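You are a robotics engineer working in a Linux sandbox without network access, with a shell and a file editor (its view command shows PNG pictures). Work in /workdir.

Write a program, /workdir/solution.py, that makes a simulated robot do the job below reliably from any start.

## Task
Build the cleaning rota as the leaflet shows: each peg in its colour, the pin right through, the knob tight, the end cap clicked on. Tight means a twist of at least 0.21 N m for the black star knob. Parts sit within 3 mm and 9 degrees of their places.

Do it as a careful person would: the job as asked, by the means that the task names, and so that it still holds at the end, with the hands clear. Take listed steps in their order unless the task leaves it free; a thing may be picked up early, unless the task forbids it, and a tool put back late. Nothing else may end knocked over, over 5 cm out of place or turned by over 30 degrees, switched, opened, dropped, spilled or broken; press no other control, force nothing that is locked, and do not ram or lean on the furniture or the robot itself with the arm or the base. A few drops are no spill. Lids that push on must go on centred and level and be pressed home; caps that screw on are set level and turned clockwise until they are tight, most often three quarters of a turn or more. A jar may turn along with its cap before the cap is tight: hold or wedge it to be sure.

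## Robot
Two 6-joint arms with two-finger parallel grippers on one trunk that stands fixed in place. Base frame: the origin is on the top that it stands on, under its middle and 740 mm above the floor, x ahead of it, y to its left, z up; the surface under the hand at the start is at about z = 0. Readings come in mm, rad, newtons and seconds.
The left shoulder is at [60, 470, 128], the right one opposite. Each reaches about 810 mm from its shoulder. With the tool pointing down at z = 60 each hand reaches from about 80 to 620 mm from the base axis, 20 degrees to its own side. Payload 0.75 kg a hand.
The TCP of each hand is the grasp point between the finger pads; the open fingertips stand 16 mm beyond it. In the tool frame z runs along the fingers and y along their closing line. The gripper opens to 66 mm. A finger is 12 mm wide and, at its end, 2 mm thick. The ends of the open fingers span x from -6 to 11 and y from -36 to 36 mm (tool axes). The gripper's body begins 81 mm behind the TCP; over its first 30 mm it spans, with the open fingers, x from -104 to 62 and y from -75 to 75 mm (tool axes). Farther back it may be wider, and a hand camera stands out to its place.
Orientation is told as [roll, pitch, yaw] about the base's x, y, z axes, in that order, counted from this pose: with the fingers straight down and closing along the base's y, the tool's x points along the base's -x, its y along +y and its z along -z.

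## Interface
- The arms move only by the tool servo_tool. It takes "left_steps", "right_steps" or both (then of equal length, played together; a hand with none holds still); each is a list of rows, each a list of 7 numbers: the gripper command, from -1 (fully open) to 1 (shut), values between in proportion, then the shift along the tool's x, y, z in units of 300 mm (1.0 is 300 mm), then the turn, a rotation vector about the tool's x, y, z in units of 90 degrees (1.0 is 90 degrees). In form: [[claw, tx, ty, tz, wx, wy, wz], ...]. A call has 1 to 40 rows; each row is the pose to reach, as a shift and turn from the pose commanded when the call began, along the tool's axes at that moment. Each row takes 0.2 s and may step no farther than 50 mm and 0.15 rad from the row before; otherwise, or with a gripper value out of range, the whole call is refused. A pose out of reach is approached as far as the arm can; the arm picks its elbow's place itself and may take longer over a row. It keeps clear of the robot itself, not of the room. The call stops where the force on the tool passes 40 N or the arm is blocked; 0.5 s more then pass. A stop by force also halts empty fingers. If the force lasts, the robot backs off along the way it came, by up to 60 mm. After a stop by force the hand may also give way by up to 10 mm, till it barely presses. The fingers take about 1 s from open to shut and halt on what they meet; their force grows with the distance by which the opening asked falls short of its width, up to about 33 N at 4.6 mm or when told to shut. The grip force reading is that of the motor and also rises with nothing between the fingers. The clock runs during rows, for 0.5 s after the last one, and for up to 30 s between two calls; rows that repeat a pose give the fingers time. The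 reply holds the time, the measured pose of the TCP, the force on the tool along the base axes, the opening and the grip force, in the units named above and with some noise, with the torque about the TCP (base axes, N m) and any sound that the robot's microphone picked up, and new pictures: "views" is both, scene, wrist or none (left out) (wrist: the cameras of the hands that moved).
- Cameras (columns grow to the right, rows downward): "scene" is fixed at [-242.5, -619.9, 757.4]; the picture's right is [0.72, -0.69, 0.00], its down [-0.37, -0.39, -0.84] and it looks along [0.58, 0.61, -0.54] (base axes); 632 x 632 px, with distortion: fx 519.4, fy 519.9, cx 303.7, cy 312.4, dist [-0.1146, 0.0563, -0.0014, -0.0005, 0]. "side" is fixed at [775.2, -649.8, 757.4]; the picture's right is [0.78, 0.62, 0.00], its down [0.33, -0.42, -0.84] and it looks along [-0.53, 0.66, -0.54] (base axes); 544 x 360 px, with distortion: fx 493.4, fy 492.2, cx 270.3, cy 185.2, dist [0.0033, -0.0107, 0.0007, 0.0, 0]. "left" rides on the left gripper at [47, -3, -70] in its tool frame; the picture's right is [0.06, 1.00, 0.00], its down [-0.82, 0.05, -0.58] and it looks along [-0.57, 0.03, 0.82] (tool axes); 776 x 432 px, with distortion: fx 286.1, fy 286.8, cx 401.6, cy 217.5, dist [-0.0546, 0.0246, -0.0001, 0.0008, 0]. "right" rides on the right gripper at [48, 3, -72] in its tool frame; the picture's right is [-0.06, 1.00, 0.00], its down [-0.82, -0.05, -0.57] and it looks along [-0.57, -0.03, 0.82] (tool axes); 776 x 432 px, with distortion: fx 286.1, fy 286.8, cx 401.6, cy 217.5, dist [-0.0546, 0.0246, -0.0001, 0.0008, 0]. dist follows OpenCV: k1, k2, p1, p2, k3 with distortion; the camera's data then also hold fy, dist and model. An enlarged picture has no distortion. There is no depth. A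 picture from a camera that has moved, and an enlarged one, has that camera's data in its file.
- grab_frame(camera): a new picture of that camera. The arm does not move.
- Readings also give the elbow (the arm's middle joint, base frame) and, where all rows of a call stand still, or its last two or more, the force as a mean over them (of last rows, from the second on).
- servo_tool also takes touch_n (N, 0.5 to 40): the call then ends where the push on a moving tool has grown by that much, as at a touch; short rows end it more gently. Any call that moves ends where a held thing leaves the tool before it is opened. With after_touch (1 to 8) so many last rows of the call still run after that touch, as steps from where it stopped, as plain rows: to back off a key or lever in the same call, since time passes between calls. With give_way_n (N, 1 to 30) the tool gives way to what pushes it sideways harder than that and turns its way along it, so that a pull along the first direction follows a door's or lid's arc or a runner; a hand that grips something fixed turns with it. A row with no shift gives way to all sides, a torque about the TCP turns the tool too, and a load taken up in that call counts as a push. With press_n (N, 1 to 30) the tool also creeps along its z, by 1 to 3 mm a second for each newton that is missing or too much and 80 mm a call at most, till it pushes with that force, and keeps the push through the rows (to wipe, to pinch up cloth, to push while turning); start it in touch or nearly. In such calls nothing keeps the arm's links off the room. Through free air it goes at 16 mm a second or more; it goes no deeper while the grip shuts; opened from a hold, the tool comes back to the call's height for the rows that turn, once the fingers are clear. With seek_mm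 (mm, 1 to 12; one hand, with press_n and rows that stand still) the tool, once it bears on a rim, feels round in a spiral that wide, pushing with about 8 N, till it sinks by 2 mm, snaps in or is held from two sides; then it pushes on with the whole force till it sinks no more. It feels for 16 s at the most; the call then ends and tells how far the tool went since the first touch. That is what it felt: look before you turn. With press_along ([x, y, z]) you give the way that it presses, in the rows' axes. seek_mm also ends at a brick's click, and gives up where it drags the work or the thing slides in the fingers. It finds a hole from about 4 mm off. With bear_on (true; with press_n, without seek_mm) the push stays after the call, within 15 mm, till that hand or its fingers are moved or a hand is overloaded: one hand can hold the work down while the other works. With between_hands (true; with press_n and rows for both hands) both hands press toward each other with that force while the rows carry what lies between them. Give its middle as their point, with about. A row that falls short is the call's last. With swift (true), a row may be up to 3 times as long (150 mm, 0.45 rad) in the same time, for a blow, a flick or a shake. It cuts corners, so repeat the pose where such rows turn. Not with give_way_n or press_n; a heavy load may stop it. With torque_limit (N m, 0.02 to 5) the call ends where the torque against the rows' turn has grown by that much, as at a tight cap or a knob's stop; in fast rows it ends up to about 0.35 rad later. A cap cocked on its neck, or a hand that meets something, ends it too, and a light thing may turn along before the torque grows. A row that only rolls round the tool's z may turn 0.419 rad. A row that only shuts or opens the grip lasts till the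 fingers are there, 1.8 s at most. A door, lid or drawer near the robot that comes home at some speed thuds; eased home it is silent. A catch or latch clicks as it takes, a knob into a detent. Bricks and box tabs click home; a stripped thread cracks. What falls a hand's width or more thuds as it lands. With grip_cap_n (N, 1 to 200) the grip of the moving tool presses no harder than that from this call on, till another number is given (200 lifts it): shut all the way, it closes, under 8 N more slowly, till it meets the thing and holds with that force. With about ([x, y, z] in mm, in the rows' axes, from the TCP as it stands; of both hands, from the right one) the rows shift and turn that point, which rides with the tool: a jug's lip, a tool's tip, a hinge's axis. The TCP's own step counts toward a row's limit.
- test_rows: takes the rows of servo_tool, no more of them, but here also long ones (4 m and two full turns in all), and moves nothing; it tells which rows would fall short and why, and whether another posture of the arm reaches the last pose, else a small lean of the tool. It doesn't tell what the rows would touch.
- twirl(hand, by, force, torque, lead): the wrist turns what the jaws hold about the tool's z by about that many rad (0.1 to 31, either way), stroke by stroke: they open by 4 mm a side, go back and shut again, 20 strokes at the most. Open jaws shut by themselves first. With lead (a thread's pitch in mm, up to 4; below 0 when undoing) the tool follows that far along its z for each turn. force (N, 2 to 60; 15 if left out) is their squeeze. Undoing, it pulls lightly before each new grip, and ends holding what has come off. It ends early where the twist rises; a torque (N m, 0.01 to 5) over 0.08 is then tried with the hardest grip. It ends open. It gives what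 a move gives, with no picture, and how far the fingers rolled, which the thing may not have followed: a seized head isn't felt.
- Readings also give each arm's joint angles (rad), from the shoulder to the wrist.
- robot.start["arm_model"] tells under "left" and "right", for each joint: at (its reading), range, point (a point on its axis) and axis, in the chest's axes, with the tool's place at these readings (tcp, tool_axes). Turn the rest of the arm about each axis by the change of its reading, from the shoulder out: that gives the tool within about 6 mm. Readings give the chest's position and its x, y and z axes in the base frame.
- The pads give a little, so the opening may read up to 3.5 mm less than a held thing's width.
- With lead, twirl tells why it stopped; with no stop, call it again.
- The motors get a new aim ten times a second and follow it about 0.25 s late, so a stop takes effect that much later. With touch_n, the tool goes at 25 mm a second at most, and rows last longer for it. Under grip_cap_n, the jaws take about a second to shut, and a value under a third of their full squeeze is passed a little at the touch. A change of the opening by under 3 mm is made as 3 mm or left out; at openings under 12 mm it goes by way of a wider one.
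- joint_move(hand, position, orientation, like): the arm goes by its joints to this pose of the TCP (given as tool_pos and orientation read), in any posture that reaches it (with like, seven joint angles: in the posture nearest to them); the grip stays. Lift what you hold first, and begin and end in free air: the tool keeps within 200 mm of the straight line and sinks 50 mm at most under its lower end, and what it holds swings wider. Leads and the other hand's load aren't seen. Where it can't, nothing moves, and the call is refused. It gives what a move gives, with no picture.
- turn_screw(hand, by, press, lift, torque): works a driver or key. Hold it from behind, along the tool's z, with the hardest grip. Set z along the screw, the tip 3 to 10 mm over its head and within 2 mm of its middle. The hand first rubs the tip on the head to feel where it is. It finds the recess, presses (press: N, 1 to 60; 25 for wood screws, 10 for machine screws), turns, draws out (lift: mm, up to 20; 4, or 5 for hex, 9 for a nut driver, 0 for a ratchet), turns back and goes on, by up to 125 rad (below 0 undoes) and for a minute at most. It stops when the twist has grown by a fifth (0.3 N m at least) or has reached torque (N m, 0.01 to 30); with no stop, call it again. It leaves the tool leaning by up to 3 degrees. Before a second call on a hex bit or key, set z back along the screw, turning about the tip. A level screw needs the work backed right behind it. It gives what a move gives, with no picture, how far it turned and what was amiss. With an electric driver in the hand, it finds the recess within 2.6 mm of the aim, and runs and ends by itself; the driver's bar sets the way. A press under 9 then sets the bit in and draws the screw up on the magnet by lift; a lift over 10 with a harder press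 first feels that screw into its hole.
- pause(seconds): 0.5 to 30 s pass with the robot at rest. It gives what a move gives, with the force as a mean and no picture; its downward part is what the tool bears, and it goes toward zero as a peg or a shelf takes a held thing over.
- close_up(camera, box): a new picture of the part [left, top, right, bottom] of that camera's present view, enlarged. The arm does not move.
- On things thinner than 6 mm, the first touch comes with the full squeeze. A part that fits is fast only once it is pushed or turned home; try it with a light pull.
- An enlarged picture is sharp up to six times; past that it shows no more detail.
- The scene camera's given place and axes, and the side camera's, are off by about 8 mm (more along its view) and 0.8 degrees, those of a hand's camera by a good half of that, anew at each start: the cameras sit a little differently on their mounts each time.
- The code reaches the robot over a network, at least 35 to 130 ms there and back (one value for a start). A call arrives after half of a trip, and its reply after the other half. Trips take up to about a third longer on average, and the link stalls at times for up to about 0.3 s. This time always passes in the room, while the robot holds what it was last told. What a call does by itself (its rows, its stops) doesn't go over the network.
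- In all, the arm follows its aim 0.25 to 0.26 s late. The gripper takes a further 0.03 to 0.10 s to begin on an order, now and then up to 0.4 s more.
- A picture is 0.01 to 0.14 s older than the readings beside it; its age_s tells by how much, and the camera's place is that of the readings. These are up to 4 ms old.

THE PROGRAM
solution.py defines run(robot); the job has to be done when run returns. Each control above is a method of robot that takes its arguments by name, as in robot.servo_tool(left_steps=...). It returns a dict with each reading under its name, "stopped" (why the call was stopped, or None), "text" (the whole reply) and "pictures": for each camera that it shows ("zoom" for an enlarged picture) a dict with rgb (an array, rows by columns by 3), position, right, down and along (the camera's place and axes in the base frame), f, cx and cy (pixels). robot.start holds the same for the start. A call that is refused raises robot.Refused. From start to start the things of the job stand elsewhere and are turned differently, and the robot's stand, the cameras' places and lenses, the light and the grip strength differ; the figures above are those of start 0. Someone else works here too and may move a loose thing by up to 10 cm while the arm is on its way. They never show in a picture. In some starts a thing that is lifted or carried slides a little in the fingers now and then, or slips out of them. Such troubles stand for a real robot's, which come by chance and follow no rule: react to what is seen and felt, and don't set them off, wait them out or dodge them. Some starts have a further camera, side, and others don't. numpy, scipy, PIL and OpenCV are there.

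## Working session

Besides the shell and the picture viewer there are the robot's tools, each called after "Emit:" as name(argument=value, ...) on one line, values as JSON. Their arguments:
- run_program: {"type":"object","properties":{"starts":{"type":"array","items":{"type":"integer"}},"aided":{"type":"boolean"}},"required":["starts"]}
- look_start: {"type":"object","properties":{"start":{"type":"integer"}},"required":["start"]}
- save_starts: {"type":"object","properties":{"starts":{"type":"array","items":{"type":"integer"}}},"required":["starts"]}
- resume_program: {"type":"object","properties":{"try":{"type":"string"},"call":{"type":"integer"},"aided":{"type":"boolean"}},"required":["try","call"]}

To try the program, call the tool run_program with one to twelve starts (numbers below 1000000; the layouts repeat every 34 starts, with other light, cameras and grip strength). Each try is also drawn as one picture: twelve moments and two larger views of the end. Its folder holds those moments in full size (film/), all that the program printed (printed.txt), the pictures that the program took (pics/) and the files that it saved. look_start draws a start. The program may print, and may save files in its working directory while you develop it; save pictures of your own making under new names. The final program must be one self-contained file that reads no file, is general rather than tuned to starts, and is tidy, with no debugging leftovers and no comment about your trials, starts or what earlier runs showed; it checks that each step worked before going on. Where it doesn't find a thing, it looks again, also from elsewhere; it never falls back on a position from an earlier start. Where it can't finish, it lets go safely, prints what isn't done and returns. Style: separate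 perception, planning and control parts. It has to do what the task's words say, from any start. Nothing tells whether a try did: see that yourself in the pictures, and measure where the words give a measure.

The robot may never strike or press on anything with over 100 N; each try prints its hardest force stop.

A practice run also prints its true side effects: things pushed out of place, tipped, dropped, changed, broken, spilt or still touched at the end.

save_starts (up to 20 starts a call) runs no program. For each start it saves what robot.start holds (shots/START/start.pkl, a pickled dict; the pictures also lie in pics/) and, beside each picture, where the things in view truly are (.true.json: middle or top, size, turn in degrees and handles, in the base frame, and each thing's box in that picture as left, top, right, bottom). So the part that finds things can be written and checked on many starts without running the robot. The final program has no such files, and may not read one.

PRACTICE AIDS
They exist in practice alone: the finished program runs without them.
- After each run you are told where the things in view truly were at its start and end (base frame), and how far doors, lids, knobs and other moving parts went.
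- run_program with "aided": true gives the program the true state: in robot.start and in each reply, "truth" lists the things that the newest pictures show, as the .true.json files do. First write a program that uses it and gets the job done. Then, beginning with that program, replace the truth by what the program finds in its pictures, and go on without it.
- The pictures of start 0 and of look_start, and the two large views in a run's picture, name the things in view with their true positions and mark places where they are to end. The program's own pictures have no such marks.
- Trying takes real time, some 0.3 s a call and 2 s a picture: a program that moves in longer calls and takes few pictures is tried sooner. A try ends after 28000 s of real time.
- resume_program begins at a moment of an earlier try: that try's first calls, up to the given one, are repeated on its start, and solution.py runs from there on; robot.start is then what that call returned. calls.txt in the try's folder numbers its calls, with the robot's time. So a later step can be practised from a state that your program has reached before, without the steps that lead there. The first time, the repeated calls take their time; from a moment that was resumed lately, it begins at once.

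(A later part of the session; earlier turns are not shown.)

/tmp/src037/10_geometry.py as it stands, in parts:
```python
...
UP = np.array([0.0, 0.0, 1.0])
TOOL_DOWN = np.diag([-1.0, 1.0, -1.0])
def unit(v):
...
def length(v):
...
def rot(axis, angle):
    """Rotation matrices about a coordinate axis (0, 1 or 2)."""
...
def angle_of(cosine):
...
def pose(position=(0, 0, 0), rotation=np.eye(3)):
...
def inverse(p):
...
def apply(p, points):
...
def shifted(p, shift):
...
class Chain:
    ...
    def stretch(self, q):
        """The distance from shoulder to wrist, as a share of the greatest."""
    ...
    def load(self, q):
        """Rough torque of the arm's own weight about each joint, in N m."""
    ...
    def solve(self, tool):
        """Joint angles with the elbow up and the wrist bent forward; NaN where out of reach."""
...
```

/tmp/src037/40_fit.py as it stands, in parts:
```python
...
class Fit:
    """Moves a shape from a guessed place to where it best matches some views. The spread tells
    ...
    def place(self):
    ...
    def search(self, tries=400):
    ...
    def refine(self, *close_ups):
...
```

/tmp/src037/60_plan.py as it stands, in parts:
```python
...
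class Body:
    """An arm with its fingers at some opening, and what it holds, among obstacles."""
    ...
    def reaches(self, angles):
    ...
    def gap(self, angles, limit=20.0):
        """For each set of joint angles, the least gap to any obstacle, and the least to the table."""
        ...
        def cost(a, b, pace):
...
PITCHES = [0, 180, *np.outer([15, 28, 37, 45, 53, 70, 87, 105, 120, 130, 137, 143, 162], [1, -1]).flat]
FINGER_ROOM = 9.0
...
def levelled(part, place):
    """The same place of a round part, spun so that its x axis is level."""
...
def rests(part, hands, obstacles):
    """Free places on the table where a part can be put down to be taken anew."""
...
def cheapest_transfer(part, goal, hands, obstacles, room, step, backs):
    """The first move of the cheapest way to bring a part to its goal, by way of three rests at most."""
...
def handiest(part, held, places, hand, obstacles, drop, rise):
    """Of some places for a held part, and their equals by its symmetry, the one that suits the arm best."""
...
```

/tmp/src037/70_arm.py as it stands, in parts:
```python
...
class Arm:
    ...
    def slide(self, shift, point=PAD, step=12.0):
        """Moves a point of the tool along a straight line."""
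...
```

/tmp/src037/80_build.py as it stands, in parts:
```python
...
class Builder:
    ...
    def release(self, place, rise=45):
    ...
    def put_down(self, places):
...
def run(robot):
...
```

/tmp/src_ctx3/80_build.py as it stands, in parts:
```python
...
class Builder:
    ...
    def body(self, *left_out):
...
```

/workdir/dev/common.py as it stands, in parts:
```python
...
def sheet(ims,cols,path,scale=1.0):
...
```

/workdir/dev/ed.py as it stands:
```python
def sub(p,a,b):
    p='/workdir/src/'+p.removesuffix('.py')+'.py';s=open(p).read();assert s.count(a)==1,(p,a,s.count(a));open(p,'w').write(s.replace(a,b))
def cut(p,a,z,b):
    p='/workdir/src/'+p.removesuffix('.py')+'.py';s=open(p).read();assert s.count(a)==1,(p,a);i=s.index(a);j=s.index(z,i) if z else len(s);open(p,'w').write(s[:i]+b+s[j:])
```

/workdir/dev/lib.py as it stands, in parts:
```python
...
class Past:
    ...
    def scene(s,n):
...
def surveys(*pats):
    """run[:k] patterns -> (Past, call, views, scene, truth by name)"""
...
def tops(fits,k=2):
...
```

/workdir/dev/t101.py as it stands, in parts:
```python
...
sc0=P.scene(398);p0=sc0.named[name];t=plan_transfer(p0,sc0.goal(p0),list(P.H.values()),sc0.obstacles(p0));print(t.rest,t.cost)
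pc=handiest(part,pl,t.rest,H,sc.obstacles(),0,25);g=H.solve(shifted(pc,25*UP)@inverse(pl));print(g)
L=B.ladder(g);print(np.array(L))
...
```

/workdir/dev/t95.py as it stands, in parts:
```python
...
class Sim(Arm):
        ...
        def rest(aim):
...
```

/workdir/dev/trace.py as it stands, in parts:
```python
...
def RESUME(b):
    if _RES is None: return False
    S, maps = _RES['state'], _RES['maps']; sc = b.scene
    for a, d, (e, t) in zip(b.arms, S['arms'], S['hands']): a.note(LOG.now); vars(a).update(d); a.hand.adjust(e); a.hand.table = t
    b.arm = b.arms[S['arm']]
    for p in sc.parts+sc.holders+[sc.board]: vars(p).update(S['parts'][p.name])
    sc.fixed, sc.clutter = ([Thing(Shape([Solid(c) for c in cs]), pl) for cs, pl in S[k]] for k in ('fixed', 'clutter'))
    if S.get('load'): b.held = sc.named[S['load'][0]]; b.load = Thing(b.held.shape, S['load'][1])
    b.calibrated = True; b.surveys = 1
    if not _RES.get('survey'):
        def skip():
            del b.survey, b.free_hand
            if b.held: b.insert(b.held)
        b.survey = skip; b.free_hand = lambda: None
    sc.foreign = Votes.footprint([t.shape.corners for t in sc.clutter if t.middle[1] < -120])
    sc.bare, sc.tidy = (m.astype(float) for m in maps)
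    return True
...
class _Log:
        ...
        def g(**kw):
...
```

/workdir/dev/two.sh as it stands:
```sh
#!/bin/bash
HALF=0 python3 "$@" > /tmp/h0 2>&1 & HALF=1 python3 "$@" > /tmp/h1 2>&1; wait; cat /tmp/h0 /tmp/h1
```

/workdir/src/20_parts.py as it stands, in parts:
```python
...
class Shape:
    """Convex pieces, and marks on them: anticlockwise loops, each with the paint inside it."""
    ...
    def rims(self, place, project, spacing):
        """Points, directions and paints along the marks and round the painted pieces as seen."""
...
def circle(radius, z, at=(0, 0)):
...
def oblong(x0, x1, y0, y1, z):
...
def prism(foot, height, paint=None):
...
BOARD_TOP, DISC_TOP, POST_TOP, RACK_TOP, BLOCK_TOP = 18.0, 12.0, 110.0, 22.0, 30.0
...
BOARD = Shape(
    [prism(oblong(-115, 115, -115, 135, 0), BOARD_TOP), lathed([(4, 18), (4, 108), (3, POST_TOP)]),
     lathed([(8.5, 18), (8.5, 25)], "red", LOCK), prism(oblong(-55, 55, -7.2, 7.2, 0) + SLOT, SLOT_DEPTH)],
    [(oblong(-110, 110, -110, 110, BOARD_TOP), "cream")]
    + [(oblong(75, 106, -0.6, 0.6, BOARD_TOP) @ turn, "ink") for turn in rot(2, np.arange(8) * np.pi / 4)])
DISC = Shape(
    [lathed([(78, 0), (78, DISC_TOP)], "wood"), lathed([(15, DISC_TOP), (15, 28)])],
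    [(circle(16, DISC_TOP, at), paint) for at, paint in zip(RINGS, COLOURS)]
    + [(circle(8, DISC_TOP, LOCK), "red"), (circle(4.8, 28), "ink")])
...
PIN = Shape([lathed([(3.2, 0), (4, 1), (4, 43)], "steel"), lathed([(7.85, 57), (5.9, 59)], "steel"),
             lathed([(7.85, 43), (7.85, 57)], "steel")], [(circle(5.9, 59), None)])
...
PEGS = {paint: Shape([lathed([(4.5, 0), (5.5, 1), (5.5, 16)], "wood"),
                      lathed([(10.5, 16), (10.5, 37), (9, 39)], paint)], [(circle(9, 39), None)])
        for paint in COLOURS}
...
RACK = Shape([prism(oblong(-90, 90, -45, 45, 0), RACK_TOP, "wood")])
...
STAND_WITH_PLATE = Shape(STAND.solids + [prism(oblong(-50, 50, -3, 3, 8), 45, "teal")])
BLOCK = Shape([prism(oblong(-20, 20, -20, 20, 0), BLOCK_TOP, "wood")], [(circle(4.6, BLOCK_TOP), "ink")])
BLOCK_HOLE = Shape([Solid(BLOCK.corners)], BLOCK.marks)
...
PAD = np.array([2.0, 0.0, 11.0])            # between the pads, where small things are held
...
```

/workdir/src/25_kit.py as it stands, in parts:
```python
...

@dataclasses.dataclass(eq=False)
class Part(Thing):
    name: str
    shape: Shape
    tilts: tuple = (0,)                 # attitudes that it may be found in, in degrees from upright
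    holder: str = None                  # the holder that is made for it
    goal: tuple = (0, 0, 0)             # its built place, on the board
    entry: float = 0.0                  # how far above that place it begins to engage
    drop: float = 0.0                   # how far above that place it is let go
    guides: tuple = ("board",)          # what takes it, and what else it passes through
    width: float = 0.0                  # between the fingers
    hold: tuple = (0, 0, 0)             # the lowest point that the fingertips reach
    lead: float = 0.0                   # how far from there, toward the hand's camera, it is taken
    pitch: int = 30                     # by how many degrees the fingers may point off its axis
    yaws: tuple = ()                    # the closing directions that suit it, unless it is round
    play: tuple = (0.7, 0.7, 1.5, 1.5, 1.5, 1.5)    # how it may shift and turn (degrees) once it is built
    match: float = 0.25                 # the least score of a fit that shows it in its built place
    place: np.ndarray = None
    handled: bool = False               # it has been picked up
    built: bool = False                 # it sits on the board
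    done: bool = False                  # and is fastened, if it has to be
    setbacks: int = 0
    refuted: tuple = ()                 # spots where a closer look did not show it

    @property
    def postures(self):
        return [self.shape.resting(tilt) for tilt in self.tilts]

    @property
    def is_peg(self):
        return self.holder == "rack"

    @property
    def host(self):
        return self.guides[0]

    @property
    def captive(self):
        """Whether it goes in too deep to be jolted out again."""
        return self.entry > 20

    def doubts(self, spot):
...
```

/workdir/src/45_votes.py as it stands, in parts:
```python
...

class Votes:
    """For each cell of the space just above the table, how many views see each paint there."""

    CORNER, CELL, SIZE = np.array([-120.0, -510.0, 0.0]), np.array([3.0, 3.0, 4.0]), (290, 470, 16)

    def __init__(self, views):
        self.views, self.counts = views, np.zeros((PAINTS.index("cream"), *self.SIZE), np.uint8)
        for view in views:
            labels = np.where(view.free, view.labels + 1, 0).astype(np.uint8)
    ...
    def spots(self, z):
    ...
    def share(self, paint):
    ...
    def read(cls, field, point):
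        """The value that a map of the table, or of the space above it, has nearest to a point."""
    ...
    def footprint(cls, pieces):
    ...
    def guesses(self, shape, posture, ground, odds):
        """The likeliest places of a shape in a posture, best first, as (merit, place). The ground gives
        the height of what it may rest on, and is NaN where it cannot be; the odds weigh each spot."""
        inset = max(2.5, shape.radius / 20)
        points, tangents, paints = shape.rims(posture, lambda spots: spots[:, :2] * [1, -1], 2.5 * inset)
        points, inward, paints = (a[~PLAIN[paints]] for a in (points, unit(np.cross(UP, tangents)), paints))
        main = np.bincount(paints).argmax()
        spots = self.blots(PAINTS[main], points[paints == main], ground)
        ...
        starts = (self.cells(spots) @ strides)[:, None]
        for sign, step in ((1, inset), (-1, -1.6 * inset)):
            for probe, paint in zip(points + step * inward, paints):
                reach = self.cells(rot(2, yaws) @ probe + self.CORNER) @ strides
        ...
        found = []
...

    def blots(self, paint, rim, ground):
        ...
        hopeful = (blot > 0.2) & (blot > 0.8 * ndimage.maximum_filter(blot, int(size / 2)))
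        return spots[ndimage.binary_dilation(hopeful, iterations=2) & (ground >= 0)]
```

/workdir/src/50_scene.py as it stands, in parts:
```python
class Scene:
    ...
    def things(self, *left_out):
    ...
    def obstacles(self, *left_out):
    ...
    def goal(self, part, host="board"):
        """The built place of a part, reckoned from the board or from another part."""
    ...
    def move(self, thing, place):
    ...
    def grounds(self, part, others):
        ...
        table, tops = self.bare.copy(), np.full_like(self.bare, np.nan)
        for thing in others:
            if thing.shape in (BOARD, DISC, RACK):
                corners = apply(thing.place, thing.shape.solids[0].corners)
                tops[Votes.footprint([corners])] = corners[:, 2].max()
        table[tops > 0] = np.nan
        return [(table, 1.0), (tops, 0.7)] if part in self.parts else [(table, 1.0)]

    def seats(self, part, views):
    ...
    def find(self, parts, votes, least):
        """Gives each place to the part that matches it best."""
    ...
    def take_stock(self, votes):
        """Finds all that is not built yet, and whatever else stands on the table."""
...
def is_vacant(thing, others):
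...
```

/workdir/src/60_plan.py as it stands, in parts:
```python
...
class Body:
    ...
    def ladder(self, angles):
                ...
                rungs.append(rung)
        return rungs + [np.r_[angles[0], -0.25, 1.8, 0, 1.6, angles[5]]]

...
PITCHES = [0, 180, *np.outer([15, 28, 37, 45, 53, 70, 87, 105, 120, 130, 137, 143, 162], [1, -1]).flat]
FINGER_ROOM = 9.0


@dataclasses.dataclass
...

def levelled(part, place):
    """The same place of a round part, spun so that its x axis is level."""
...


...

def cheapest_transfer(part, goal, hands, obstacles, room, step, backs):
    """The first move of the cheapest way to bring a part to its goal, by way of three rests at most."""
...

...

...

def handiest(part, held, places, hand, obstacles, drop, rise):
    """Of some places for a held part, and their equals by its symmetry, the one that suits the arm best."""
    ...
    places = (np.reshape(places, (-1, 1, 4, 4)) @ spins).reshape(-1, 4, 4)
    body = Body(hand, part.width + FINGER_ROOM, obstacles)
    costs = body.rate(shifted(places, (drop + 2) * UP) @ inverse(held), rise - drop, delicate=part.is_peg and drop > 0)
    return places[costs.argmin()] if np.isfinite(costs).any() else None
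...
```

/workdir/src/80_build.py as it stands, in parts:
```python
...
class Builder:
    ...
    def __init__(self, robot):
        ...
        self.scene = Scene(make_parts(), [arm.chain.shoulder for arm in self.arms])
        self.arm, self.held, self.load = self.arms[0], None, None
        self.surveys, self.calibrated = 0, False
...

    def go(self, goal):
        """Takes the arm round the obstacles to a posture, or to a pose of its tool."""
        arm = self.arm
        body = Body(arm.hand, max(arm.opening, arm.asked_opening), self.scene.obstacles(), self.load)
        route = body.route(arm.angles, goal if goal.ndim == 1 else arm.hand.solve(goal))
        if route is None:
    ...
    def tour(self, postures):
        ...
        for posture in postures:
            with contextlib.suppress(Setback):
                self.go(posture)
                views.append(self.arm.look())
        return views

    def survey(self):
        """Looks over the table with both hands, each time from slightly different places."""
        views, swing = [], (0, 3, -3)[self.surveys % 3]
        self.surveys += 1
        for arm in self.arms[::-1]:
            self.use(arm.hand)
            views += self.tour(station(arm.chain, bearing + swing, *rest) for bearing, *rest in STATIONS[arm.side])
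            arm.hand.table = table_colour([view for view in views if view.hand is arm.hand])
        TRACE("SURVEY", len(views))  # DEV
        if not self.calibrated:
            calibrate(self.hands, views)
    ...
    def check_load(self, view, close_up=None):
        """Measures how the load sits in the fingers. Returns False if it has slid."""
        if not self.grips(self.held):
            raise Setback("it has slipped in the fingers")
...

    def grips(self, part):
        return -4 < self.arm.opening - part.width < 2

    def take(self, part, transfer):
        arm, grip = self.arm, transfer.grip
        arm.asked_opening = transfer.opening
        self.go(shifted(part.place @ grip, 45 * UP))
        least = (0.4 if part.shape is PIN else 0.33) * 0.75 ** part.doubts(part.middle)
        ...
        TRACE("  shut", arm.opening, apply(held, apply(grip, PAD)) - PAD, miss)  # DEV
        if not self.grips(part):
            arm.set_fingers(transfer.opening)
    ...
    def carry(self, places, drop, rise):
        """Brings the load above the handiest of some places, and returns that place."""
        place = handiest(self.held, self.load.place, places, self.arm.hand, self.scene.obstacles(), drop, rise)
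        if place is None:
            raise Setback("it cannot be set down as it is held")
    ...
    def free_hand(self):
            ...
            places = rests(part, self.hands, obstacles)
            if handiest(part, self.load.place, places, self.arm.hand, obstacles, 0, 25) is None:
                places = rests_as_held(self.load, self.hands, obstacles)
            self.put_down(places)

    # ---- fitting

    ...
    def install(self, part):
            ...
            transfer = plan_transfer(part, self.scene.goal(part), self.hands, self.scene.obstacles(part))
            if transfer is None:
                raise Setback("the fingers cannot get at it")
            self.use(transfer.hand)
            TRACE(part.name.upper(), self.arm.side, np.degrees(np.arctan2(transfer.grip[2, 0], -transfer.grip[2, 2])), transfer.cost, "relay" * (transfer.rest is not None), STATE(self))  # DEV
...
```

```bash
cd /workdir/dev; cat > t102.py <<'E'
from lib import *
ims=[]
for P,n,V,sc,T in surveys(*sys.argv[1:]):
    votes=Votes(V);g=votes.guesses
    def gg(shape,*a):
        r=g(shape,*a)
        if shape is BLOCK:
            print(P.run,n,['%.2f(%d,%d)'%(m,*p[:2,3]) for m,p in r])
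            for m in (votes.share('wood')[...,7],votes.share('table')[...,0],sc.tidy,np.isfinite(a[1])*1.0): ims.append(cv2.resize(np.dstack([np.uint8(m[140:240,50:150].clip(0,1)*255)]*3),(300,300),interpolation=0))
        return r
    votes.guesses=gg;find=sc.find
    def f(parts,votes,least):
        find([p for p in parts if p.name in('rack','disc','stand','block')],votes,least)
        if parts[0].name=='block': print(['%.2f(%d,%d)'%(f.score,*f.place[:2,3]) for p,f in sc.fits])
    sc.find=f;sc.take_stock(votes);print([(h.name,h.place is not None and h.place[:2,3]) for h in sc.holders])
sheet(ims,4,'/tmp/a.png')
E
python3 t102.py 037_start18 033_start29
```

```text
037_start18 50 ['0.37(465,-81)', '0.35(432,-339)', '0.34(474,-87)', '0.32(492,-12)', '0.32(744,459)', '0.30(744,525)']
['0.15(430,-339)', '0.03(747,458)', '0.03(747,525)']
[('rack', array([ 347.42, -108.84])), ('stand', array([479.53, -47.99])), ('block', False)]
033_start29 50 ['0.35(486,-3)', '0.33(480,75)', '0.33(468,72)', '0.32(735,-180)', '0.31(438,-282)', '0.31(477,0)']
['0.05(741,-178)', '0.14(436,-281)']
[('rack', array([350.31, -52.15])), ('stand', array([479.97,  37.08])), ('block', False)]
```

View /tmp/a.png

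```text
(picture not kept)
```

```bash
cd /workdir/dev; cat > e_.py <<'E'
from ed import *
sub('45_votes','''        points, tangents, paints = shape.rims(posture, lambda spots: spots[:, :2] * [1, -1], 2.5 * inset)
''','''        points, tangents, paints = shape.rims(posture, from_above, 2.5 * inset)
''')
sub('45_votes','''class Votes:''','''def from_above(points):
    """How points lie in the picture of a camera high above the origin."""
    return points[:, :2] * [1, -1] / (1 - points[:, 2:] / 5000)


class Votes:''')
sub('50_scene','''        for thing in others:
            if thing.shape in (BOARD, DISC, RACK):
                corners = apply(thing.place, thing.shape.solids[0].corners)
                tops[Votes.footprint([corners])] = corners[:, 2].max()
        table[tops > 0] = np.nan
''','''        for thing in others:
            corners = apply(thing.place, thing.shape.solids[0].corners)
            under = Votes.footprint([corners])
            table[under] = np.nan
            if thing.shape in (BOARD, DISC, RACK):
                tops[under] = corners[:, 2].max()
''')
E
python3 e_.py; cat > t103.py <<'E'
from lib import *
NAMES=None
def tname(p,T):
    k={'pin':'lock pin','plate':'plate','disc':'disc','cap':'end cap'}.get(p.name,p.name)
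    c=[t for n,t in T.items() if (n.startswith(p.name.split()[0]) and 'room' in n if p.is_peg else k in n)]
    return c[0] if c else None
for P,n,V,sc,T in surveys(*sys.argv[1:]):
    votes=Votes(V);F={};find=sc.find;sc.named['pin'].refuted=()
    def f(parts,votes,least):
        find(parts,votes,least)
        for p,fit in sc.fits: F.setdefault(p.name,[]).append(fit)
    sc.find=f;t0=time.process_time();sc.take_stock(votes);o=['%.0fs'%(time.process_time()-t0)]
    for p in sc.holders+sc.parts:
        if p.built: continue
        t=tname(p,T) if p in sc.parts else None
        if p.place is None: o.append(p.name+' MISSING');continue
        d=length(p.middle-t['centre']) if t else 0
        rival=[f for f in F[p.name] if length(apply(f.place,p.shape.middle)-p.middle)>25 and is_vacant(f,sc.things())]
        r=max([f.score for f in rival],default=0)
        if d>(28 if p.name=='pointer' else 9) or r>.7*p.score or p.name in('pin','block'): o.append('%s %.2f/%.2f%s'%(p.name[:5],p.score,r,' OFF%d'%d if d>9 else ''))
    print(P.run[1:3]+P.run[9:].rjust(3,'_'),*o,flush=True)
E
time bash two.sh t103.py '037_start18:01' '037_start18:2' 037_start11:2 '037_start1[456]' '037_start?' '033*' '031*' '020_start0'
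```

```text
37_18 19s block MISSING pin MISSING
37_18 14s block MISSING pin 0.20/0.18 OFF520
37_11 15s block 0.54/0.04 pin 0.49/0.35
37_15 18s block 0.56/0.05 pin 0.49/0.31
37__6 19s block 0.55/0.04 pin 0.49/0.42 yellow peg MISSING
33_10 18s block 0.55/0.03 pin 0.50/0.31
33_29 18s block MISSING pin 0.41/0.19
33__5 18s block 0.58/0.04 pin 0.53/0.30
33__8 18s block 0.59/0.00 pin 0.56/0.30
31_12 19s block 0.53/0.03 pin 0.56/0.30
31__2 18s block 0.58/0.06 pin 0.49/0.30
31__4 18s block MISSING pin MISSING red p 0.81/0.58
37_18 14s block MISSING pin 0.30/0.20 OFF208
37_14 20s block MISSING pin 0.48/0.19
37_16 17s block 0.52/0.06 pin 0.51/0.31 red p 0.80/0.59
37__9 18s block MISSING pin 0.45/0.24
33_13 19s block MISSING pin 0.45/0.20 OFF480
33__3 18s block 0.53/0.06 pin 0.50/0.32
33__7 18s block 0.54/0.04 pin 0.54/0.31
31__1 19s block 0.54/0.06 pin 0.49/0.32
31_17 18s block 0.58/0.03 disc 0.81/0.00 OFF9 pin 0.50/0.30
31_27 19s block 0.51/0.04 pin 0.50/0.44
20__0 18s block 0.58/0.00 pin 0.55/0.32
real	4m0.851s
user	7m40.554s
sys	0m1.860s
```

```bash
cd /workdir/dev; cat > t102.py <<'E'
from lib import *
TR={'037_start18':(462,-232),'033_start29':(470,-122),'037_start14':(441,12),'031_start4':(407,-222),'033_start13':(519,-152),'037_start9':(438,-176)}
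for P,n,V,sc,T in surveys(*TR):
    votes=Votes(V);sp=votes.spots(0);g=np.where(length(sp[...,:2]-TR[P.run])<35,0.,np.nan);o=[]
    for top in (30,27,20,12,3):
        S=Shape([prism(oblong(-20,20,-20,20,0),top,'wood')]);r=votes.guesses(S,np.eye(4),g,np.ones_like(g))
        o.append('z%d %.2f(%d,%d)'%(top,r[0][0],*r[0][1][:2,3]) if r else '-')
    print(P.run,*o)
E
bash two.sh t102.py
```

```text
037_start18 z30 0.42(459,-228) z27 0.43(462,-237) z20 0.28(465,-246) z12 0.31(456,-237) z3 0.36(462,-240)
037_start14 z30 0.43(441,12) z27 0.41(441,24) z20 0.26(444,30) z12 0.27(441,3) z3 0.38(441,12)
033_start13 z30 0.39(519,-162) z27 0.38(525,-162) z20 0.24(525,-171) z12 0.25(519,-165) z3 0.35(519,-150)
033_start29 z30 0.39(492,-120) z27 0.45(498,-114) z20 0.26(498,-132) z12 0.24(486,-126) z3 0.38(492,-126)
031_start4 z30 0.43(405,-231) z27 0.43(408,-234) z20 0.32(411,-234) z12 0.30(405,-234) z3 0.36(408,-234)
037_start9 z30 0.44(438,-186) z27 0.44(438,-189) z20 0.27(444,-198) z12 0.31(435,-165) z3 0.39(438,-174)
```

```bash
cd /workdir/dev; cat > t102.py <<'E'
from lib import *
TR={'037_start18':(460,-232),'033_start29':(494,-120),'037_start14':(441,16),'031_start4':(407,-226),'033_start13':(519,-156),'037_start9':(438,-180),'020_start0':(439,20),'033_start5':(439,-80)}
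for P,n,V,sc,T in surveys(*TR):
    H=Shape([prism(oblong(-20,20,-20,20,0),30)],[(circle(4.6,30),'ink')]);p=Fit(H,pose([*TR[P.run],0]),V,[4,4,0,0,0,0]).search().refine();p=Fit(H,p.place,V,[1,1,2,0,0,0]).refine();o=[p.place[:3,3].round(1)]
    for h in (20,22,23,24,25,26):
        S=Shape([prism(oblong(-h,h,-h,h,0),30,'wood')],H.marks);f=max((Fit(S,pose(p.place[:3,3]*[1,1,0],rot(2,y)),V,[1,1,.4,0,0,8]).search(200).refine() for y in np.radians([0,22,45,67])),key=lambda f:f.score)
        o.append('%d:%.2f'%(h,f.score))
    print(P.run,*o)
E
bash two.sh t102.py
```

```text
037_start18 [ 463.1 -232.1   -1.7] 20:0.49 22:0.51 23:0.53 24:0.54 25:0.52 26:0.40
037_start14 [441.9  17.5   0.2] 20:0.52 22:0.55 23:0.52 24:0.53 25:0.53 26:0.35
033_start13 [ 521.3 -157.1   -0.5] 20:0.53 22:0.51 23:0.49 24:0.52 25:0.49 26:0.45
020_start0 [439.7  22.5  -0.9] 20:0.60 22:0.53 23:0.50 24:0.50 25:0.50 26:0.33
033_start29 [ 495.5 -119.6   -0.9] 20:0.59 22:0.54 23:0.53 24:0.53 25:0.53 26:0.38
031_start4 [ 408.  -227.3   -0.2] 20:0.56 22:0.50 23:0.47 24:0.47 25:0.48 26:0.32
037_start9 [ 438.8 -181.7   -0.3] 20:0.58 22:0.52 23:0.53 24:0.51 25:0.51 26:0.39
033_start5 [440.1 -84.3  -0.6] 20:0.59 22:0.56 23:0.53 24:0.54 25:0.52 26:0.35
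```

```bash
cd /workdir/dev; sed -i 's/for h in (20,22,23,24,25,26):/for h,w in ((20,24),(20,25),(20,26),(19,25),(21,25)):/; s/oblong(-h,h,-h,h,0)/oblong(-h,h,-w,w,0)/; s/\[0,22,45,67\]/range(0,180,22)/; s/o.append(.%d:%.2f.%(h,f.score))/o.append("%dx%d:%.2f"%(2*h,2*w,f.score))/' t102.py; bash two.sh t102.py
```

```text
037_start18 [ 463.1 -232.1   -1.7] 40x48:0.73 40x50:0.75 40x52:0.68 38x50:0.78 42x50:0.67
037_start14 [441.9  17.5   0.2] 40x48:0.87 40x50:0.87 40x52:0.79 38x50:0.87 42x50:0.77
033_start13 [ 521.3 -157.1   -0.5] 40x48:0.75 40x50:0.76 40x52:0.73 38x50:0.78 42x50:0.72
020_start0 [439.7  22.5  -0.9] 40x48:0.84 40x50:0.83 40x52:0.76 38x50:0.84 42x50:0.72
033_start29 [ 495.5 -119.6   -0.9] 40x48:0.82 40x50:0.85 40x52:0.78 38x50:0.84 42x50:0.78
031_start4 [ 408.  -227.3   -0.2] 40x48:0.76 40x50:0.77 40x52:0.70 38x50:0.77 42x50:0.70
037_start9 [ 438.8 -181.7   -0.3] 40x48:0.83 40x50:0.86 40x52:0.81 38x50:0.86 42x50:0.77
033_start5 [440.1 -84.3  -0.6] 40x48:0.87 40x50:0.85 40x52:0.79 38x50:0.86 42x50:0.74
```

```bash
cd /workdir/dev; cat > e_.py <<'E'
from ed import *
sub('20_parts','prism(oblong(-20, 20, -20, 20, 0), BLOCK_TOP, "wood")','prism(oblong(-25, 25, -20, 20, 0), BLOCK_TOP, "wood")')
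E
python3 e_.py; time bash two.sh t103.py '037_start18:01' '037_start18:2' 037_start11:2 '037_start1[456]' '037_start?' '033*' '031*' '020_start0'
```

```text
37_18 19s block MISSING pin MISSING
37_18 14s block MISSING pin 0.20/0.18 OFF520
37_11 15s block 0.79/0.04 pin 0.49/0.35
37_15 18s block 0.83/0.04 pin 0.49/0.31
37__6 20s block 0.81/0.03 pin 0.49/0.42 yellow peg MISSING
33_10 20s block 0.83/0.02 pin 0.50/0.34
33_29 20s block MISSING pin 0.41/0.19
33__5 20s block 0.85/0.05 pin 0.53/0.30
33__8 19s block 0.87/0.00 pin 0.56/0.30
31_12 19s block 0.79/0.00 pin 0.56/0.31
31__2 18s block 0.84/0.00 pin 0.49/0.30
31__4 18s block 0.72/0.04 pin 0.65/0.19 red p 0.81/0.58
37_18 14s block MISSING pin 0.30/0.20 OFF208
37_14 20s block 0.82/0.06 pin 0.48/0.32
37_16 19s block 0.74/0.05 pin 0.51/0.31 red p 0.80/0.59
37__9 21s block 0.74/0.04 pin 0.45/0.30
33_13 20s block MISSING pin 0.45/0.20 OFF480
33__3 19s block 0.81/0.03 pin 0.50/0.32
33__7 20s block 0.82/0.04 pin 0.54/0.31
31__1 20s block 0.79/0.05 pin 0.49/0.32
31_17 19s block 0.84/0.04 disc 0.81/0.00 OFF9 pin 0.50/0.30
31_27 19s block 0.71/0.04 pin 0.50/0.44
20__0 21s block 0.82/0.00 pin 0.55/0.33
real	4m10.024s
user	8m3.017s
sys	0m2.235s
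```

```bash
cd /workdir/dev; cat > t102.py <<'E'
from lib import *
TR={'037_start18':(463,-232),'033_start29':(495,-120),'033_start13':(521,-157),'037_start6':(438,-225)}
for P,n,V,sc,T in surveys(*TR):
    votes=Votes(V);g=votes.guesses;sp=votes.spots(0)
    def gg(shape,*a):
        r=g(shape,*a)
        if shape is BLOCK:
            print(P.run,['%.2f(%d,%d)'%(m,*p[:2,3]) for m,p in r]);G=np.where(length(sp[...,:2]-TR[P.run])<35,a[1],np.nan)
            print('  local',['%.2f(%d,%d)'%(m,*p[:2,3]) for m,p in g(shape,a[0],G,np.ones_like(G))[:2]],'odds %.2f'%votes.read(a[2],np.r_[TR[P.run],0]),votes.read(a[1],np.r_[TR[P.run],0]))
        if shape is PEGS['yellow']: print('  yel',['%.2f(%d,%d)'%(m,*p[:2,3]) for m,p in r])
        return r
    votes.guesses=gg;find=sc.find
    def f(parts,votes,least):
        find([p for p in parts if p.name in('rack','disc','stand','block')+('yellow peg',)*(P.run[-2:]=='t6')],votes,least)
        if parts[0].name=='block' or len(parts)>5: print('  fits',['%.2f(%d,%d)'%(f.score,*f.place[:2,3]) for p,f in sc.fits])
    sc.find=f;sc.take_stock(votes)
    if P.run[-2:]=='t6': print([(k,t['centre']) for k,t in T.items() if 'yellow' in k])
E
bash two.sh t102.py
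```

```text
037_start18 ['0.46(729,537)', '0.46(729,537)', '0.41(729,444)', '0.41(729,444)', '0.41(729,480)', '0.41(729,480)']
  local ['0.45(459,-231)', '0.45(459,-231)'] odds 0.77 0.0
  fits ['0.04(727,535)', '0.04(727,535)', '0.03(730,445)', '0.03(730,445)', '0.02(730,484)']
  fits []
033_start13 ['0.44(729,405)', '0.44(729,405)', '0.39(729,528)', '0.39(729,528)', '0.36(729,447)', '0.36(729,447)']
  local ['0.49(519,-156)', '0.49(519,-156)'] odds 0.75 0.0
  fits ['0.03(728,404)', '0.03(728,404)', '0.04(732,525)', '0.04(732,525)']
  fits []
033_start29 ['0.39(726,-243)', '0.39(726,-243)', '0.36(726,-177)', '0.36(726,-177)', '0.32(729,-348)', '0.32(729,-348)']
  local ['0.45(492,-117)', '0.45(492,-117)'] odds 0.62 0.0
  fits ['0.03(719,-243)', '0.03(719,-243)', '0.04(724,-176)', '0.03(724,-176)']
  fits []
037_start6 ['0.45(438,-228)', '0.45(438,-228)', '0.34(726,438)', '0.34(726,438)', '0.33(726,375)', '0.33(726,375)']
  local ['0.51(438,-228)', '0.51(438,-228)'] odds 0.89 0.0
  fits ['0.81(438,-230)', '0.81(438,-230)', '0.03(724,437)', '0.03(724,437)']
  yel ['0.08(270,363)', '0.06(693,-240)', '0.06(222,-456)', '0.06(225,-306)', '0.06(693,-210)', '0.06(270,-393)']
  yel ['0.12(223,-351)', '0.12(222,-426)', '0.08(262,-483)', '0.08(255,-323)', '0.08(259,-397)', '0.07(236,-411)']
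  yel ['0.09(231,-471)', '0.08(234,-399)', '0.07(231,-321)', '0.06(267,-399)']
  yel ['0.23(285,390)', '0.11(267,378)', '0.06(321,-3)']
  yel ['0.32(282,415)', '0.20(267,365)', '0.17(259,402)', '0.14(301,370)', '0.12(312,380)']
  yel ['0.24(285,390)', '0.15(270,372)']
  fits ['0.18(280,411)', '0.17(271,361)', '0.18(221,-346)']
[('yellow room peg', [335.0, -41.0, 20.0])]
```

```bash
cd /workdir/dev; grep "found\|SETBACK" ../runs/037_start6/trace.txt | cut -c1-170; python3 ev.py 037_start6 | head -5; cat > e_.py <<'E'
from ed import *
sub('45_votes','for probe, paint in zip(points + step * inward, paints):','for probe, paint in zip(points + step * inward - 0.5 * UP, paints):')
sub('45_votes','''        return spots[ndimage.binary_dilation(hopeful, iterations=2) & (ground >= 0)]''','''        inside = ndimage.minimum_filter(np.ones_like(hopeful), int(size), mode="constant")
        return spots[ndimage.binary_dilation(hopeful, iterations=2) & inside & (ground >= 0)]''')
E
python3 e_.py; bash two.sh t102.py | grep -v yel
```

```text
50 found spa 0.71 dis 0.64 poi 0.66 pin 0.49 red 0.94 ora 0.75 yel -1.00 gre 0.77 blu 1.03 pur 0.83 bla 0.75 whi 0.66 col 0.75 kno 0.75 cap 0.91 pla 0.96
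222 SETBACK white peg it is not where it was
281 found red 0.97 ora 0.80 yel 0.57 gre 0.78 blu 1.05 pur 0.83 bla 0.74 whi 0.58 col 0.73 kno 0.76 cap 0.90 pla 0.93
== 037_start6
52 spacer R28 | 92 disc L0 | 128 pointer L0 | 165 pin R-87> | 186 pin L53 | 220 white R0>
222 SETBACK white peg it is not where it was
283 white R53> | 303 white L-15 | 334 green R0> | 354 green L0 | 386 red R0> | 406 red L-15 | 437 blue R0> | 457 blue L0 | 487 black L-28 | 517 yellow L-15 | 549 orange R0> | 569 orange L-15 | 599 purple L-15 | 641 collar R37 | 675 knob R28
774 STOP stopped in row 19 (left hand): the torque grew by the amount asked; th
037_start18 ['0.44(462,-231)', '0.44(462,-231)', '0.23(534,267)', '0.23(534,267)', '0.23(447,-60)', '0.23(447,-60)']
  local ['0.57(462,-231)', '0.57(462,-231)'] odds 0.77 0.0
  fits ['0.66(463,-232)', '0.66(463,-232)']
  fits []
033_start13 ['0.36(522,-156)', '0.36(522,-156)', '0.26(423,-51)', '0.26(423,-51)', '0.22(708,-399)', '0.22(708,-399)']
  local ['0.48(522,-156)', '0.48(522,-156)'] odds 0.75 0.0
  fits ['0.66(521,-157)', '0.66(521,-157)', '0.07(421,-55)']
  fits []
033_start29 ['0.31(495,-120)', '0.31(495,-120)', '0.26(213,201)', '0.26(213,201)', '0.25(450,36)', '0.25(450,36)']
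  local ['0.49(495,-120)', '0.49(495,-120)'] odds 0.62 0.0
  fits ['0.67(495,-119)', '0.67(495,-119)', '0.08(214,201)', '0.07(214,201)']
  fits []
037_start6 ['0.49(441,-231)', '0.49(441,-231)', '0.22(522,234)', '0.22(522,234)', '0.22(402,-108)', '0.22(402,-108)']
  local ['0.52(441,-231)', '0.52(441,-231)'] odds 0.89 0.0
  fits ['0.81(438,-230)', '0.81(438,-230)']
  fits ['0.18(280,411)', '0.18(302,370)', '0.17(234,-418)', '0.15(252,386)']
```

```bash
cd /workdir/dev; cat > e_.py <<'E'
from ed import *
sub('60_plan','''        return rungs + [np.r_[angles[0], -0.25, 1.8, 0, 1.6, angles[5]]]''','''        return rungs + [np.r_[np.clip(angles[0], -1.1, 1.1), -0.25, 1.8, 0, 1.6, angles[5]]]''')
cut('60_plan','''@dataclasses.dataclass
class Transfer:''','def levelled(','''@dataclasses.dataclass
class Transfer:
    """One arm takes a part with a grip and brings it to a rest, or else to its place on the board."""
    hand: HandModel
    grip: np.ndarray
    width: float
    opening: float
    rest: np.ndarray
    cost: float


class Grips:
    """Poses of the tool in a part's frame, each drawn back from its full depth by one of some distances.
    Those in a column differ only by the part's symmetry. A pinch, given as a spot and the angle by which
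    the closing line slopes, takes the place of the part's proper hold."""

    def __init__(self, part, hands, obstacles, room=FINGER_ROOM, step=15, backs=(0,), pinch=None):
        self.part, self.room, self.stride = part, room, round(15 / step)
        pitch, self.backs = np.array([(np.radians(angle), back) for angle in PITCHES for back in backs
                                      if pinch or abs(angle) <= part.pitch]).T
        spots, slope = pinch or (part.hold + np.outer(5 * (abs(np.cos(pitch)) + abs(np.sin(pitch))), UP), 0)
        upright = rot(2, np.radians(part.yaws or np.arange(0, 360, step)))[:, None] @ TOOL_DOWN
        turns = upright @ rot(0, slope) @ rot(1, pitch)
        self.poses = pose(spots + part.lead * upright[..., 0] - turns @ PAD - self.backs[:, None] * turns[..., 2], turns)
        if part.yaws:
            self.poses, self.backs = self.poses.reshape(1, -1, 4, 4), np.tile(self.backs, len(part.yaws))
        self.bodies = [Body(hand, part.width + room, obstacles) for hand in hands]

    def rate(self, place, rise=45, stride=1, **options):
        tools = levelled(self.part, place) @ self.poses[::stride]
        return np.array([body.rate(tools, rise, **options) for body in self.bodies]) + 0.2 * self.backs

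    def placing(self, place, **options):
        """The cost of holding the part at a place, for each hand and column."""
        return self.rate(place, stride=self.stride, **options).min(1)

    @functools.cached_property
    def taking(self):
        """The cost of each grip where the part is. After setbacks, chance lets other grips have a turn."""
        part = self.part
        costs = self.rate(part.place, floor=min(apply(part.place, part.shape.corners)[:, 2].min(), 1.5))
        return costs + 0.2 * part.setbacks * np.random.default_rng(part.setbacks).random(costs.shape)

    def cheapest(self, ways):
        """The best transfer, given the further costs of going to each rest."""
        part, costs = self.part, np.array([self.taking + cost[:, None] for cost, _ in ways])
        way, hand, *grip = np.unravel_index(costs.argmin(), costs.shape)
        grip = inverse(part.place) @ levelled(part, part.place) @ self.poses[tuple(grip)]
        return Transfer(self.bodies[hand].hand, grip, part.width, part.width + self.room, ways[way][1], costs.min())


''')
cut('60_plan','def cheapest_transfer(','def handiest(','''def first_move(grips, goal, places):
    """The first transfer of the cheapest way to bring a part to its goal, by way of three rests at most."""
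    part = grips.part
    fitting = grips.placing(shifted(goal, part.drop * UP), rise=part.entry - part.drop + 25, delicate=part.is_peg)
    if part.is_peg or part.shape is PIN:
        # Seen from straight behind, the head hides how the stem points.
        slant = angle_of(grips.poses[0, :, 2, :3] @ unit(grips.bodies[0].hand.mount[:3, 3] - PAD))
        fitting += 0.5 * np.exp(-(slant / 0.22) ** 2)
    ways = [(fitting, None)]
    if places and grips.cheapest(ways).cost > 1.3:
        resting = np.array([grips.placing(place) for place in places])
        onward, hops = 1 + (resting + fitting).min((1, 2)), 1 + (resting[:, None] + resting).min((2, 3))
        for _ in range(2):
            onward = np.minimum(onward, (hops + onward).min(1))
        ways += zip(resting + onward[:, None, None], places)
    return grips.cheapest(ways)


def pinches(shape):
    """Makeshift ways to take a round shape: across its foot, from end to end, and slantwise across its
    head. Each comes as its width, spot and slope."""
    foot, head = (shape.solids[k].corners for k in (0, -1))
    slant = np.arctan2(*np.ptp(head, axis=0)[[2, 0]])
    for corners, slope in ((foot, 0), (shape.corners, np.pi / 2), (head, slant), (head, -slant)):
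        yield np.ptp(corners @ rot(0, slope)[:, 1]), (corners.min(0) + corners.max(0)) / 2, slope


def plan_transfer(part, goal, hands, obstacles):
    """Tries roomy, deep grips first, then tight or shallow ones, and at last a makeshift one
    that only brings the part into the open."""
    def cramped():
        yield first_move(Grips(part, hands, obstacles, *CRAMPED), goal, places)

    def makeshift():
        lying = [place for place in places if abs(place[2, 2] - part.place[2, 2]) < 0.2]
        for width, *pinch in pinches(part.shape) if lying and abs(part.place[2, 2]) < 0.5 and not part.yaws else ():
            grips = Grips(dataclasses.replace(part, width=width), hands, [*obstacles, part], *CRAMPED, pinch)
            if np.isfinite(grips.taking).any():
                yield grips.cheapest([(grips.placing(place) + 2.5, place) for place in lying[:24]])

    places = rests(part, hands, obstacles)
    best = first_move(Grips(part, hands, obstacles), goal, places)
    for others in (cramped, makeshift):
        for transfer in others() if best.cost > 5 else ():
            best = transfer if transfer.cost + 0.5 < best.cost else best
    return best if np.isfinite(best.cost) else None


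''')
sub('60_plan','''FINGER_ROOM = 9.0
''','''FINGER_ROOM = 9.0
CRAMPED = 6.0, 7.5, (0, 1.5, 3)     # finger room, step and backs of the grips on a part that is hard to get at
''')
sub('80_build','''    def grips(self, part):
        return -4 < self.arm.opening - part.width < 2
''','''    def grips(self):
        return -4 < self.arm.opening - self.span < 2
''')
sub('80_build','if not self.grips(self.held):','if not self.grips():')
sub('80_build','if not self.grips(part):','if not self.grips():')
sub('80_build','''        arm.asked_opening = transfer.opening
''','''        self.span, arm.asked_opening = transfer.width, transfer.opening
''')
sub('80_build','self.arm, self.held, self.load = self.arms[0], None, None','self.arm, self.held, self.load, self.span = self.arms[0], None, None, 0.0')
E
python3 e_.py; sed -i "s/b.load = Thing(b.held.shape, S\['load'\]\[1\])/b.load = Thing(b.held.shape, S['load'][1]); b.span = b.held.width/" trace.py
cat > t104.py <<'E'
from lib import *
import lib
for P,n,V,sc,T in surveys(*sys.argv[1:]):
    votes=Votes(V);find=sc.find;sc.named['pin'].refuted=();sc.take_stock(votes);part=sc.named['pin'];part.setbacks=0
    ch=Grips.cheapest
    def c(s,w):
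        t=ch(s,w);W=part.place@t.grip
        print('   w%.0f'%t.width,'L' if t.hand is P.H['left'] else 'R','cost %.1f'%t.cost,'lean %.0f'%np.degrees(angle_of(-W[2,2])),'roll %.0f'%np.degrees(np.arcsin(W[2,1])),'take %.1f'%s.taking.min(),'st %.2f'%t.hand.chain.stretch(t.hand.solve(W)),None if t.rest is None else t.rest[:2,3]);return t
    Grips.cheapest=c;t0=time.process_time();print(P.run,part.middle,part.score)
    t=plan_transfer(part,sc.goal(part),list(P.H.values()),sc.obstacles(part));print(' ->',t and t.width,'%.0fs'%(time.process_time()-t0));Grips.cheapest=ch
E
bash two.sh t104.py 037_start18:1 037_start11:1 033_start29 033_start8
```

```text
037_start18 [ 435.07 -227.44    6.81] 0.44141757336414716
   w16 L cost inf lean 85 roll 84 take inf st 1.00 None
   w16 L cost inf lean 85 roll 84 take inf st 1.00 None
   w16 R cost 4.5 lean 38 roll 22 take 3.0 st 0.81 None
   w16 R cost 4.5 lean 38 roll 22 take 3.0 st 0.81 None
 -> 16 8s
033_start29 [511.76 -79.62   6.28] 0.5130550212653094
   w16 L cost inf lean 85 roll 84 take inf st nan None
   w16 L cost inf lean 85 roll 84 take inf st nan None
   w16 L cost inf lean 85 roll 84 take inf st nan None
   w16 L cost inf lean 85 roll 84 take inf st nan None
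   w59 R cost 4.2 lean 14 roll -5 take 1.0 st 0.92 [  14.57 -185.32]
   w21 R cost 3.3 lean 13 roll 7 take 0.7 st 0.95 [  14.57 -214.68]
   w21 R cost 4.5 lean 17 roll 15 take 1.5 st 0.97 [  40.   -170.64]
 -> 21.035446275275454 10s
037_start11 [595.67  77.33   5.91] 0.48374659681499355
   w16 L cost inf lean 84 roll 85 take inf st 0.79 None
   w16 L cost inf lean 84 roll 85 take inf st 0.79 None
   w16 L cost inf lean 84 roll 85 take inf st 0.79 None
   w16 L cost inf lean 84 roll 85 take inf st 0.79 None
   w21 L cost 4.9 lean 25 roll -23 take 1.7 st 0.96 [ 14.57 159.68]
 -> 21.035446275275454 8s
033_start8 [585.36 -51.72   6.66] 0.5655024242712191
   w16 L cost inf lean 85 roll 84 take 2.0 st nan None
   w16 R cost 5.9 lean 52 roll -0 take 2.0 st 0.97 [  59.57 -124.68]
   w16 L cost inf lean 85 roll 84 take 0.8 st nan None
   w16 R cost 3.4 lean 36 roll -7 take 0.8 st 0.98 [  59.57 -124.68]
 -> 16 7s
```

```bash
cd /workdir/dev; cat > e_.py <<'E'
from ed import *
sub('60_plan','''    rest: np.ndarray
    cost: float
''','''    rest: np.ndarray
    cost: float         # of the whole way to the board
    risk: float         # the share of it that comes from taking the part
''')
sub('60_plan','''        way, hand, *grip = np.unravel_index(costs.argmin(), costs.shape)
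        grip = inverse(part.place) @ levelled(part, part.place) @ self.poses[tuple(grip)]
        return Transfer(self.bodies[hand].hand, grip, part.width, part.width + self.room, ways[way][1], costs.min())
''','''        way, hand, row, column = np.unravel_index(costs.argmin(), costs.shape)
        grip = inverse(part.place) @ levelled(part, part.place) @ self.poses[row, column]
        return Transfer(self.bodies[hand].hand, grip, part.width, part.width + self.room, ways[way][1], costs.min(),
                        self.taking[hand, row, column] if np.isfinite(costs.min()) else np.inf)
''')
cut('60_plan','def pinches(','def handiest(','''def makeshift_moves(part, hands, obstacles, places):
    """Transfers that only bring a round, lying part into the open: it is pinched across
    its foot, from end to end, or slantwise across its head."""
    places = [place for place in places if abs(place[2, 2]) < 0.2]
    if part.yaws or abs(part.place[2, 2]) > 0.5 or not places:
        return
    foot, head = (part.shape.solids[k].corners for k in (0, -1))
    slant = np.arctan2(*np.ptp(head, axis=0)[[2, 0]])
    for corners, slope in ((foot, 0), (part.shape.corners, np.pi / 2), (head, slant), (head, -slant)):
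        pinched = dataclasses.replace(part, width=np.ptp(corners @ rot(0, slope)[:, 1]))
        grips = Grips(pinched, hands, [*obstacles, part], *CRAMPED, ((corners.min(0) + corners.max(0)) / 2, slope))
        if np.isfinite(grips.taking).any():
            yield grips.cheapest([(grips.placing(place), place) for place in places[:24]])


def plan_transfer(part, goal, hands, obstacles):
    """Tries roomy, deep grips first. Tight, shallow or makeshift ones are for a part that is hard to get at."""
    places = rests(part, hands, obstacles)
    best = first_move(Grips(part, hands, obstacles), goal, places)
    if best.cost > 5:
        cramped = first_move(Grips(part, hands, obstacles, *CRAMPED), goal, places)
        best = cramped if cramped.cost + 0.5 < best.cost else best
    if best.risk > 2.8:
        safer = [move for move in makeshift_moves(part, hands, obstacles, places) if move.risk + 1 < best.risk]
        best = min(safer, key=lambda move: move.cost, default=best)
    return best if np.isfinite(best.cost) else None


''')
sub('60_plan','def handiest(part, held, places, hand, obstacles, drop, rise):','def handiest(part, held, places, body, drop, rise):')
sub('60_plan','''    body = Body(hand, part.width + FINGER_ROOM, obstacles)
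    costs = body.rate(shifted(places''','''    costs = body.rate(shifted(places''')
sub('80_build','''        place = handiest(self.held, self.load.place, places, self.arm.hand, self.scene.obstacles(), drop, rise)
''','''        place = handiest(self.held, self.load.place, places, self.body(self.span + FINGER_ROOM), drop, rise)
''')
sub('80_build','''if handiest(part, self.load.place, places, self.arm.hand, obstacles, 0, 25) is None:''','''if handiest(part, self.load.place, places, self.body(self.span + FINGER_ROOM), 0, 25) is None:''')
sub('80_build','''    def go(self, goal):''','''    def body(self, opening, load=None):
        return Body(self.arm.hand, opening, self.scene.obstacles(), load)

    def go(self, goal):''')
sub('80_build','''        body = Body(arm.hand, max(arm.opening, arm.asked_opening), self.scene.obstacles(), self.load)
''','''        body = self.body(max(arm.opening, arm.asked_opening), self.load)
''')
sub('80_build','''            self.put_down(places)

    # ---- fitting''','''            with contextlib.suppress(Setback):
                self.put_down(places)
        if self.held:
            self.let_go()

    def let_go(self):
        """Lowers the load onto whatever is under it, and leaves it there."""
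        depths = np.arange(1.0, 300, 2)
        body = self.body(self.span + FINGER_ROOM, self.load)
        angles = self.arm.hand.solve(shifted(self.arm.tool, np.outer(-depths, UP)))
        free = body.reaches(angles) & (np.minimum(*body.gap(np.nan_to_num(angles))) > 2)
        self.arm.slide(-depths[free.argmin()] * UP)
        self.release(None)

    # ---- fitting''')
sub('80_build','''            if transfer is None:
                raise''','''            if transfer is None:
                part.refuted += (part.middle,) * (not part.doubts(part.middle))
                raise''')
E
python3 e_.py; bash two.sh t104.py 037_start18:1 037_start11:1 | grep -v inf; sed -i 's/handiest(part,pl,t.rest,H,sc.obstacles(),0,25)/handiest(part,pl,t.rest,Body(H,30,sc.obstacles()),0,25)/' t101.py; echo 'print(B.route(q,g))' >> t101.py; python3 t101.py | tail -8
```

```text
037_start18 [ 435.07 -227.44    6.81] 0.44141757336414716
   w16 R cost 4.5 lean 38 roll 22 take 3.0 st 0.81 None
   w16 R cost 4.5 lean 38 roll 22 take 3.0 st 0.81 None
   w59 R cost 1.9 lean 7 roll -5 take 1.2 st 0.71 [ 175.32 -129.57]
   w21 R cost 1.5 lean 13 roll 13 take 1.2 st 0.84 [ 175.32 -180.43]
   w21 R cost 1.7 lean 19 roll -18 take 1.1 st 0.88 [ 215.43 -169.68]
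 -> 21.035446275275454 13s
037_start11 [595.67  77.33   5.91] 0.48374659681499355
   w21 L cost 2.4 lean 25 roll -23 take 1.7 st 0.96 [ 14.57 159.68]
 -> 21.035446275275454 8s
 [25. 29. 32. 36. 39. 43. 46. 50.]]
[[21. 21. 21. 21. 21. 21. 21. 21.]
 [50. 55. 60. 65. 70. 75. 80. 85.]]
[[ 21.  22.  24.  26.  29.  30.  30.  30.]
 [ 85.  91.  97. 103. 108. 114. 119. 125.]]
[[ 30.  30.  30.  30.  30.  30.  30.  30.]
 [125. 131. 139. 149. 160. 174. 190. 207.]]
[array([-1.1 , -0.25,  1.8 ,  0.  ,  1.6 , -0.16]), array([-1.52,  0.25,  1.75, -0.18,  2.  , -0.2 ]), array([-1.52,  0.38,  1.7 , -0.18,  1.92, -0.19]), array([-1.52,  0.44,  1.74, -0.17,  1.83, -0.17]), array([-1.52,  0.49,  1.75, -0.17,  1.76, -0.16])]
```

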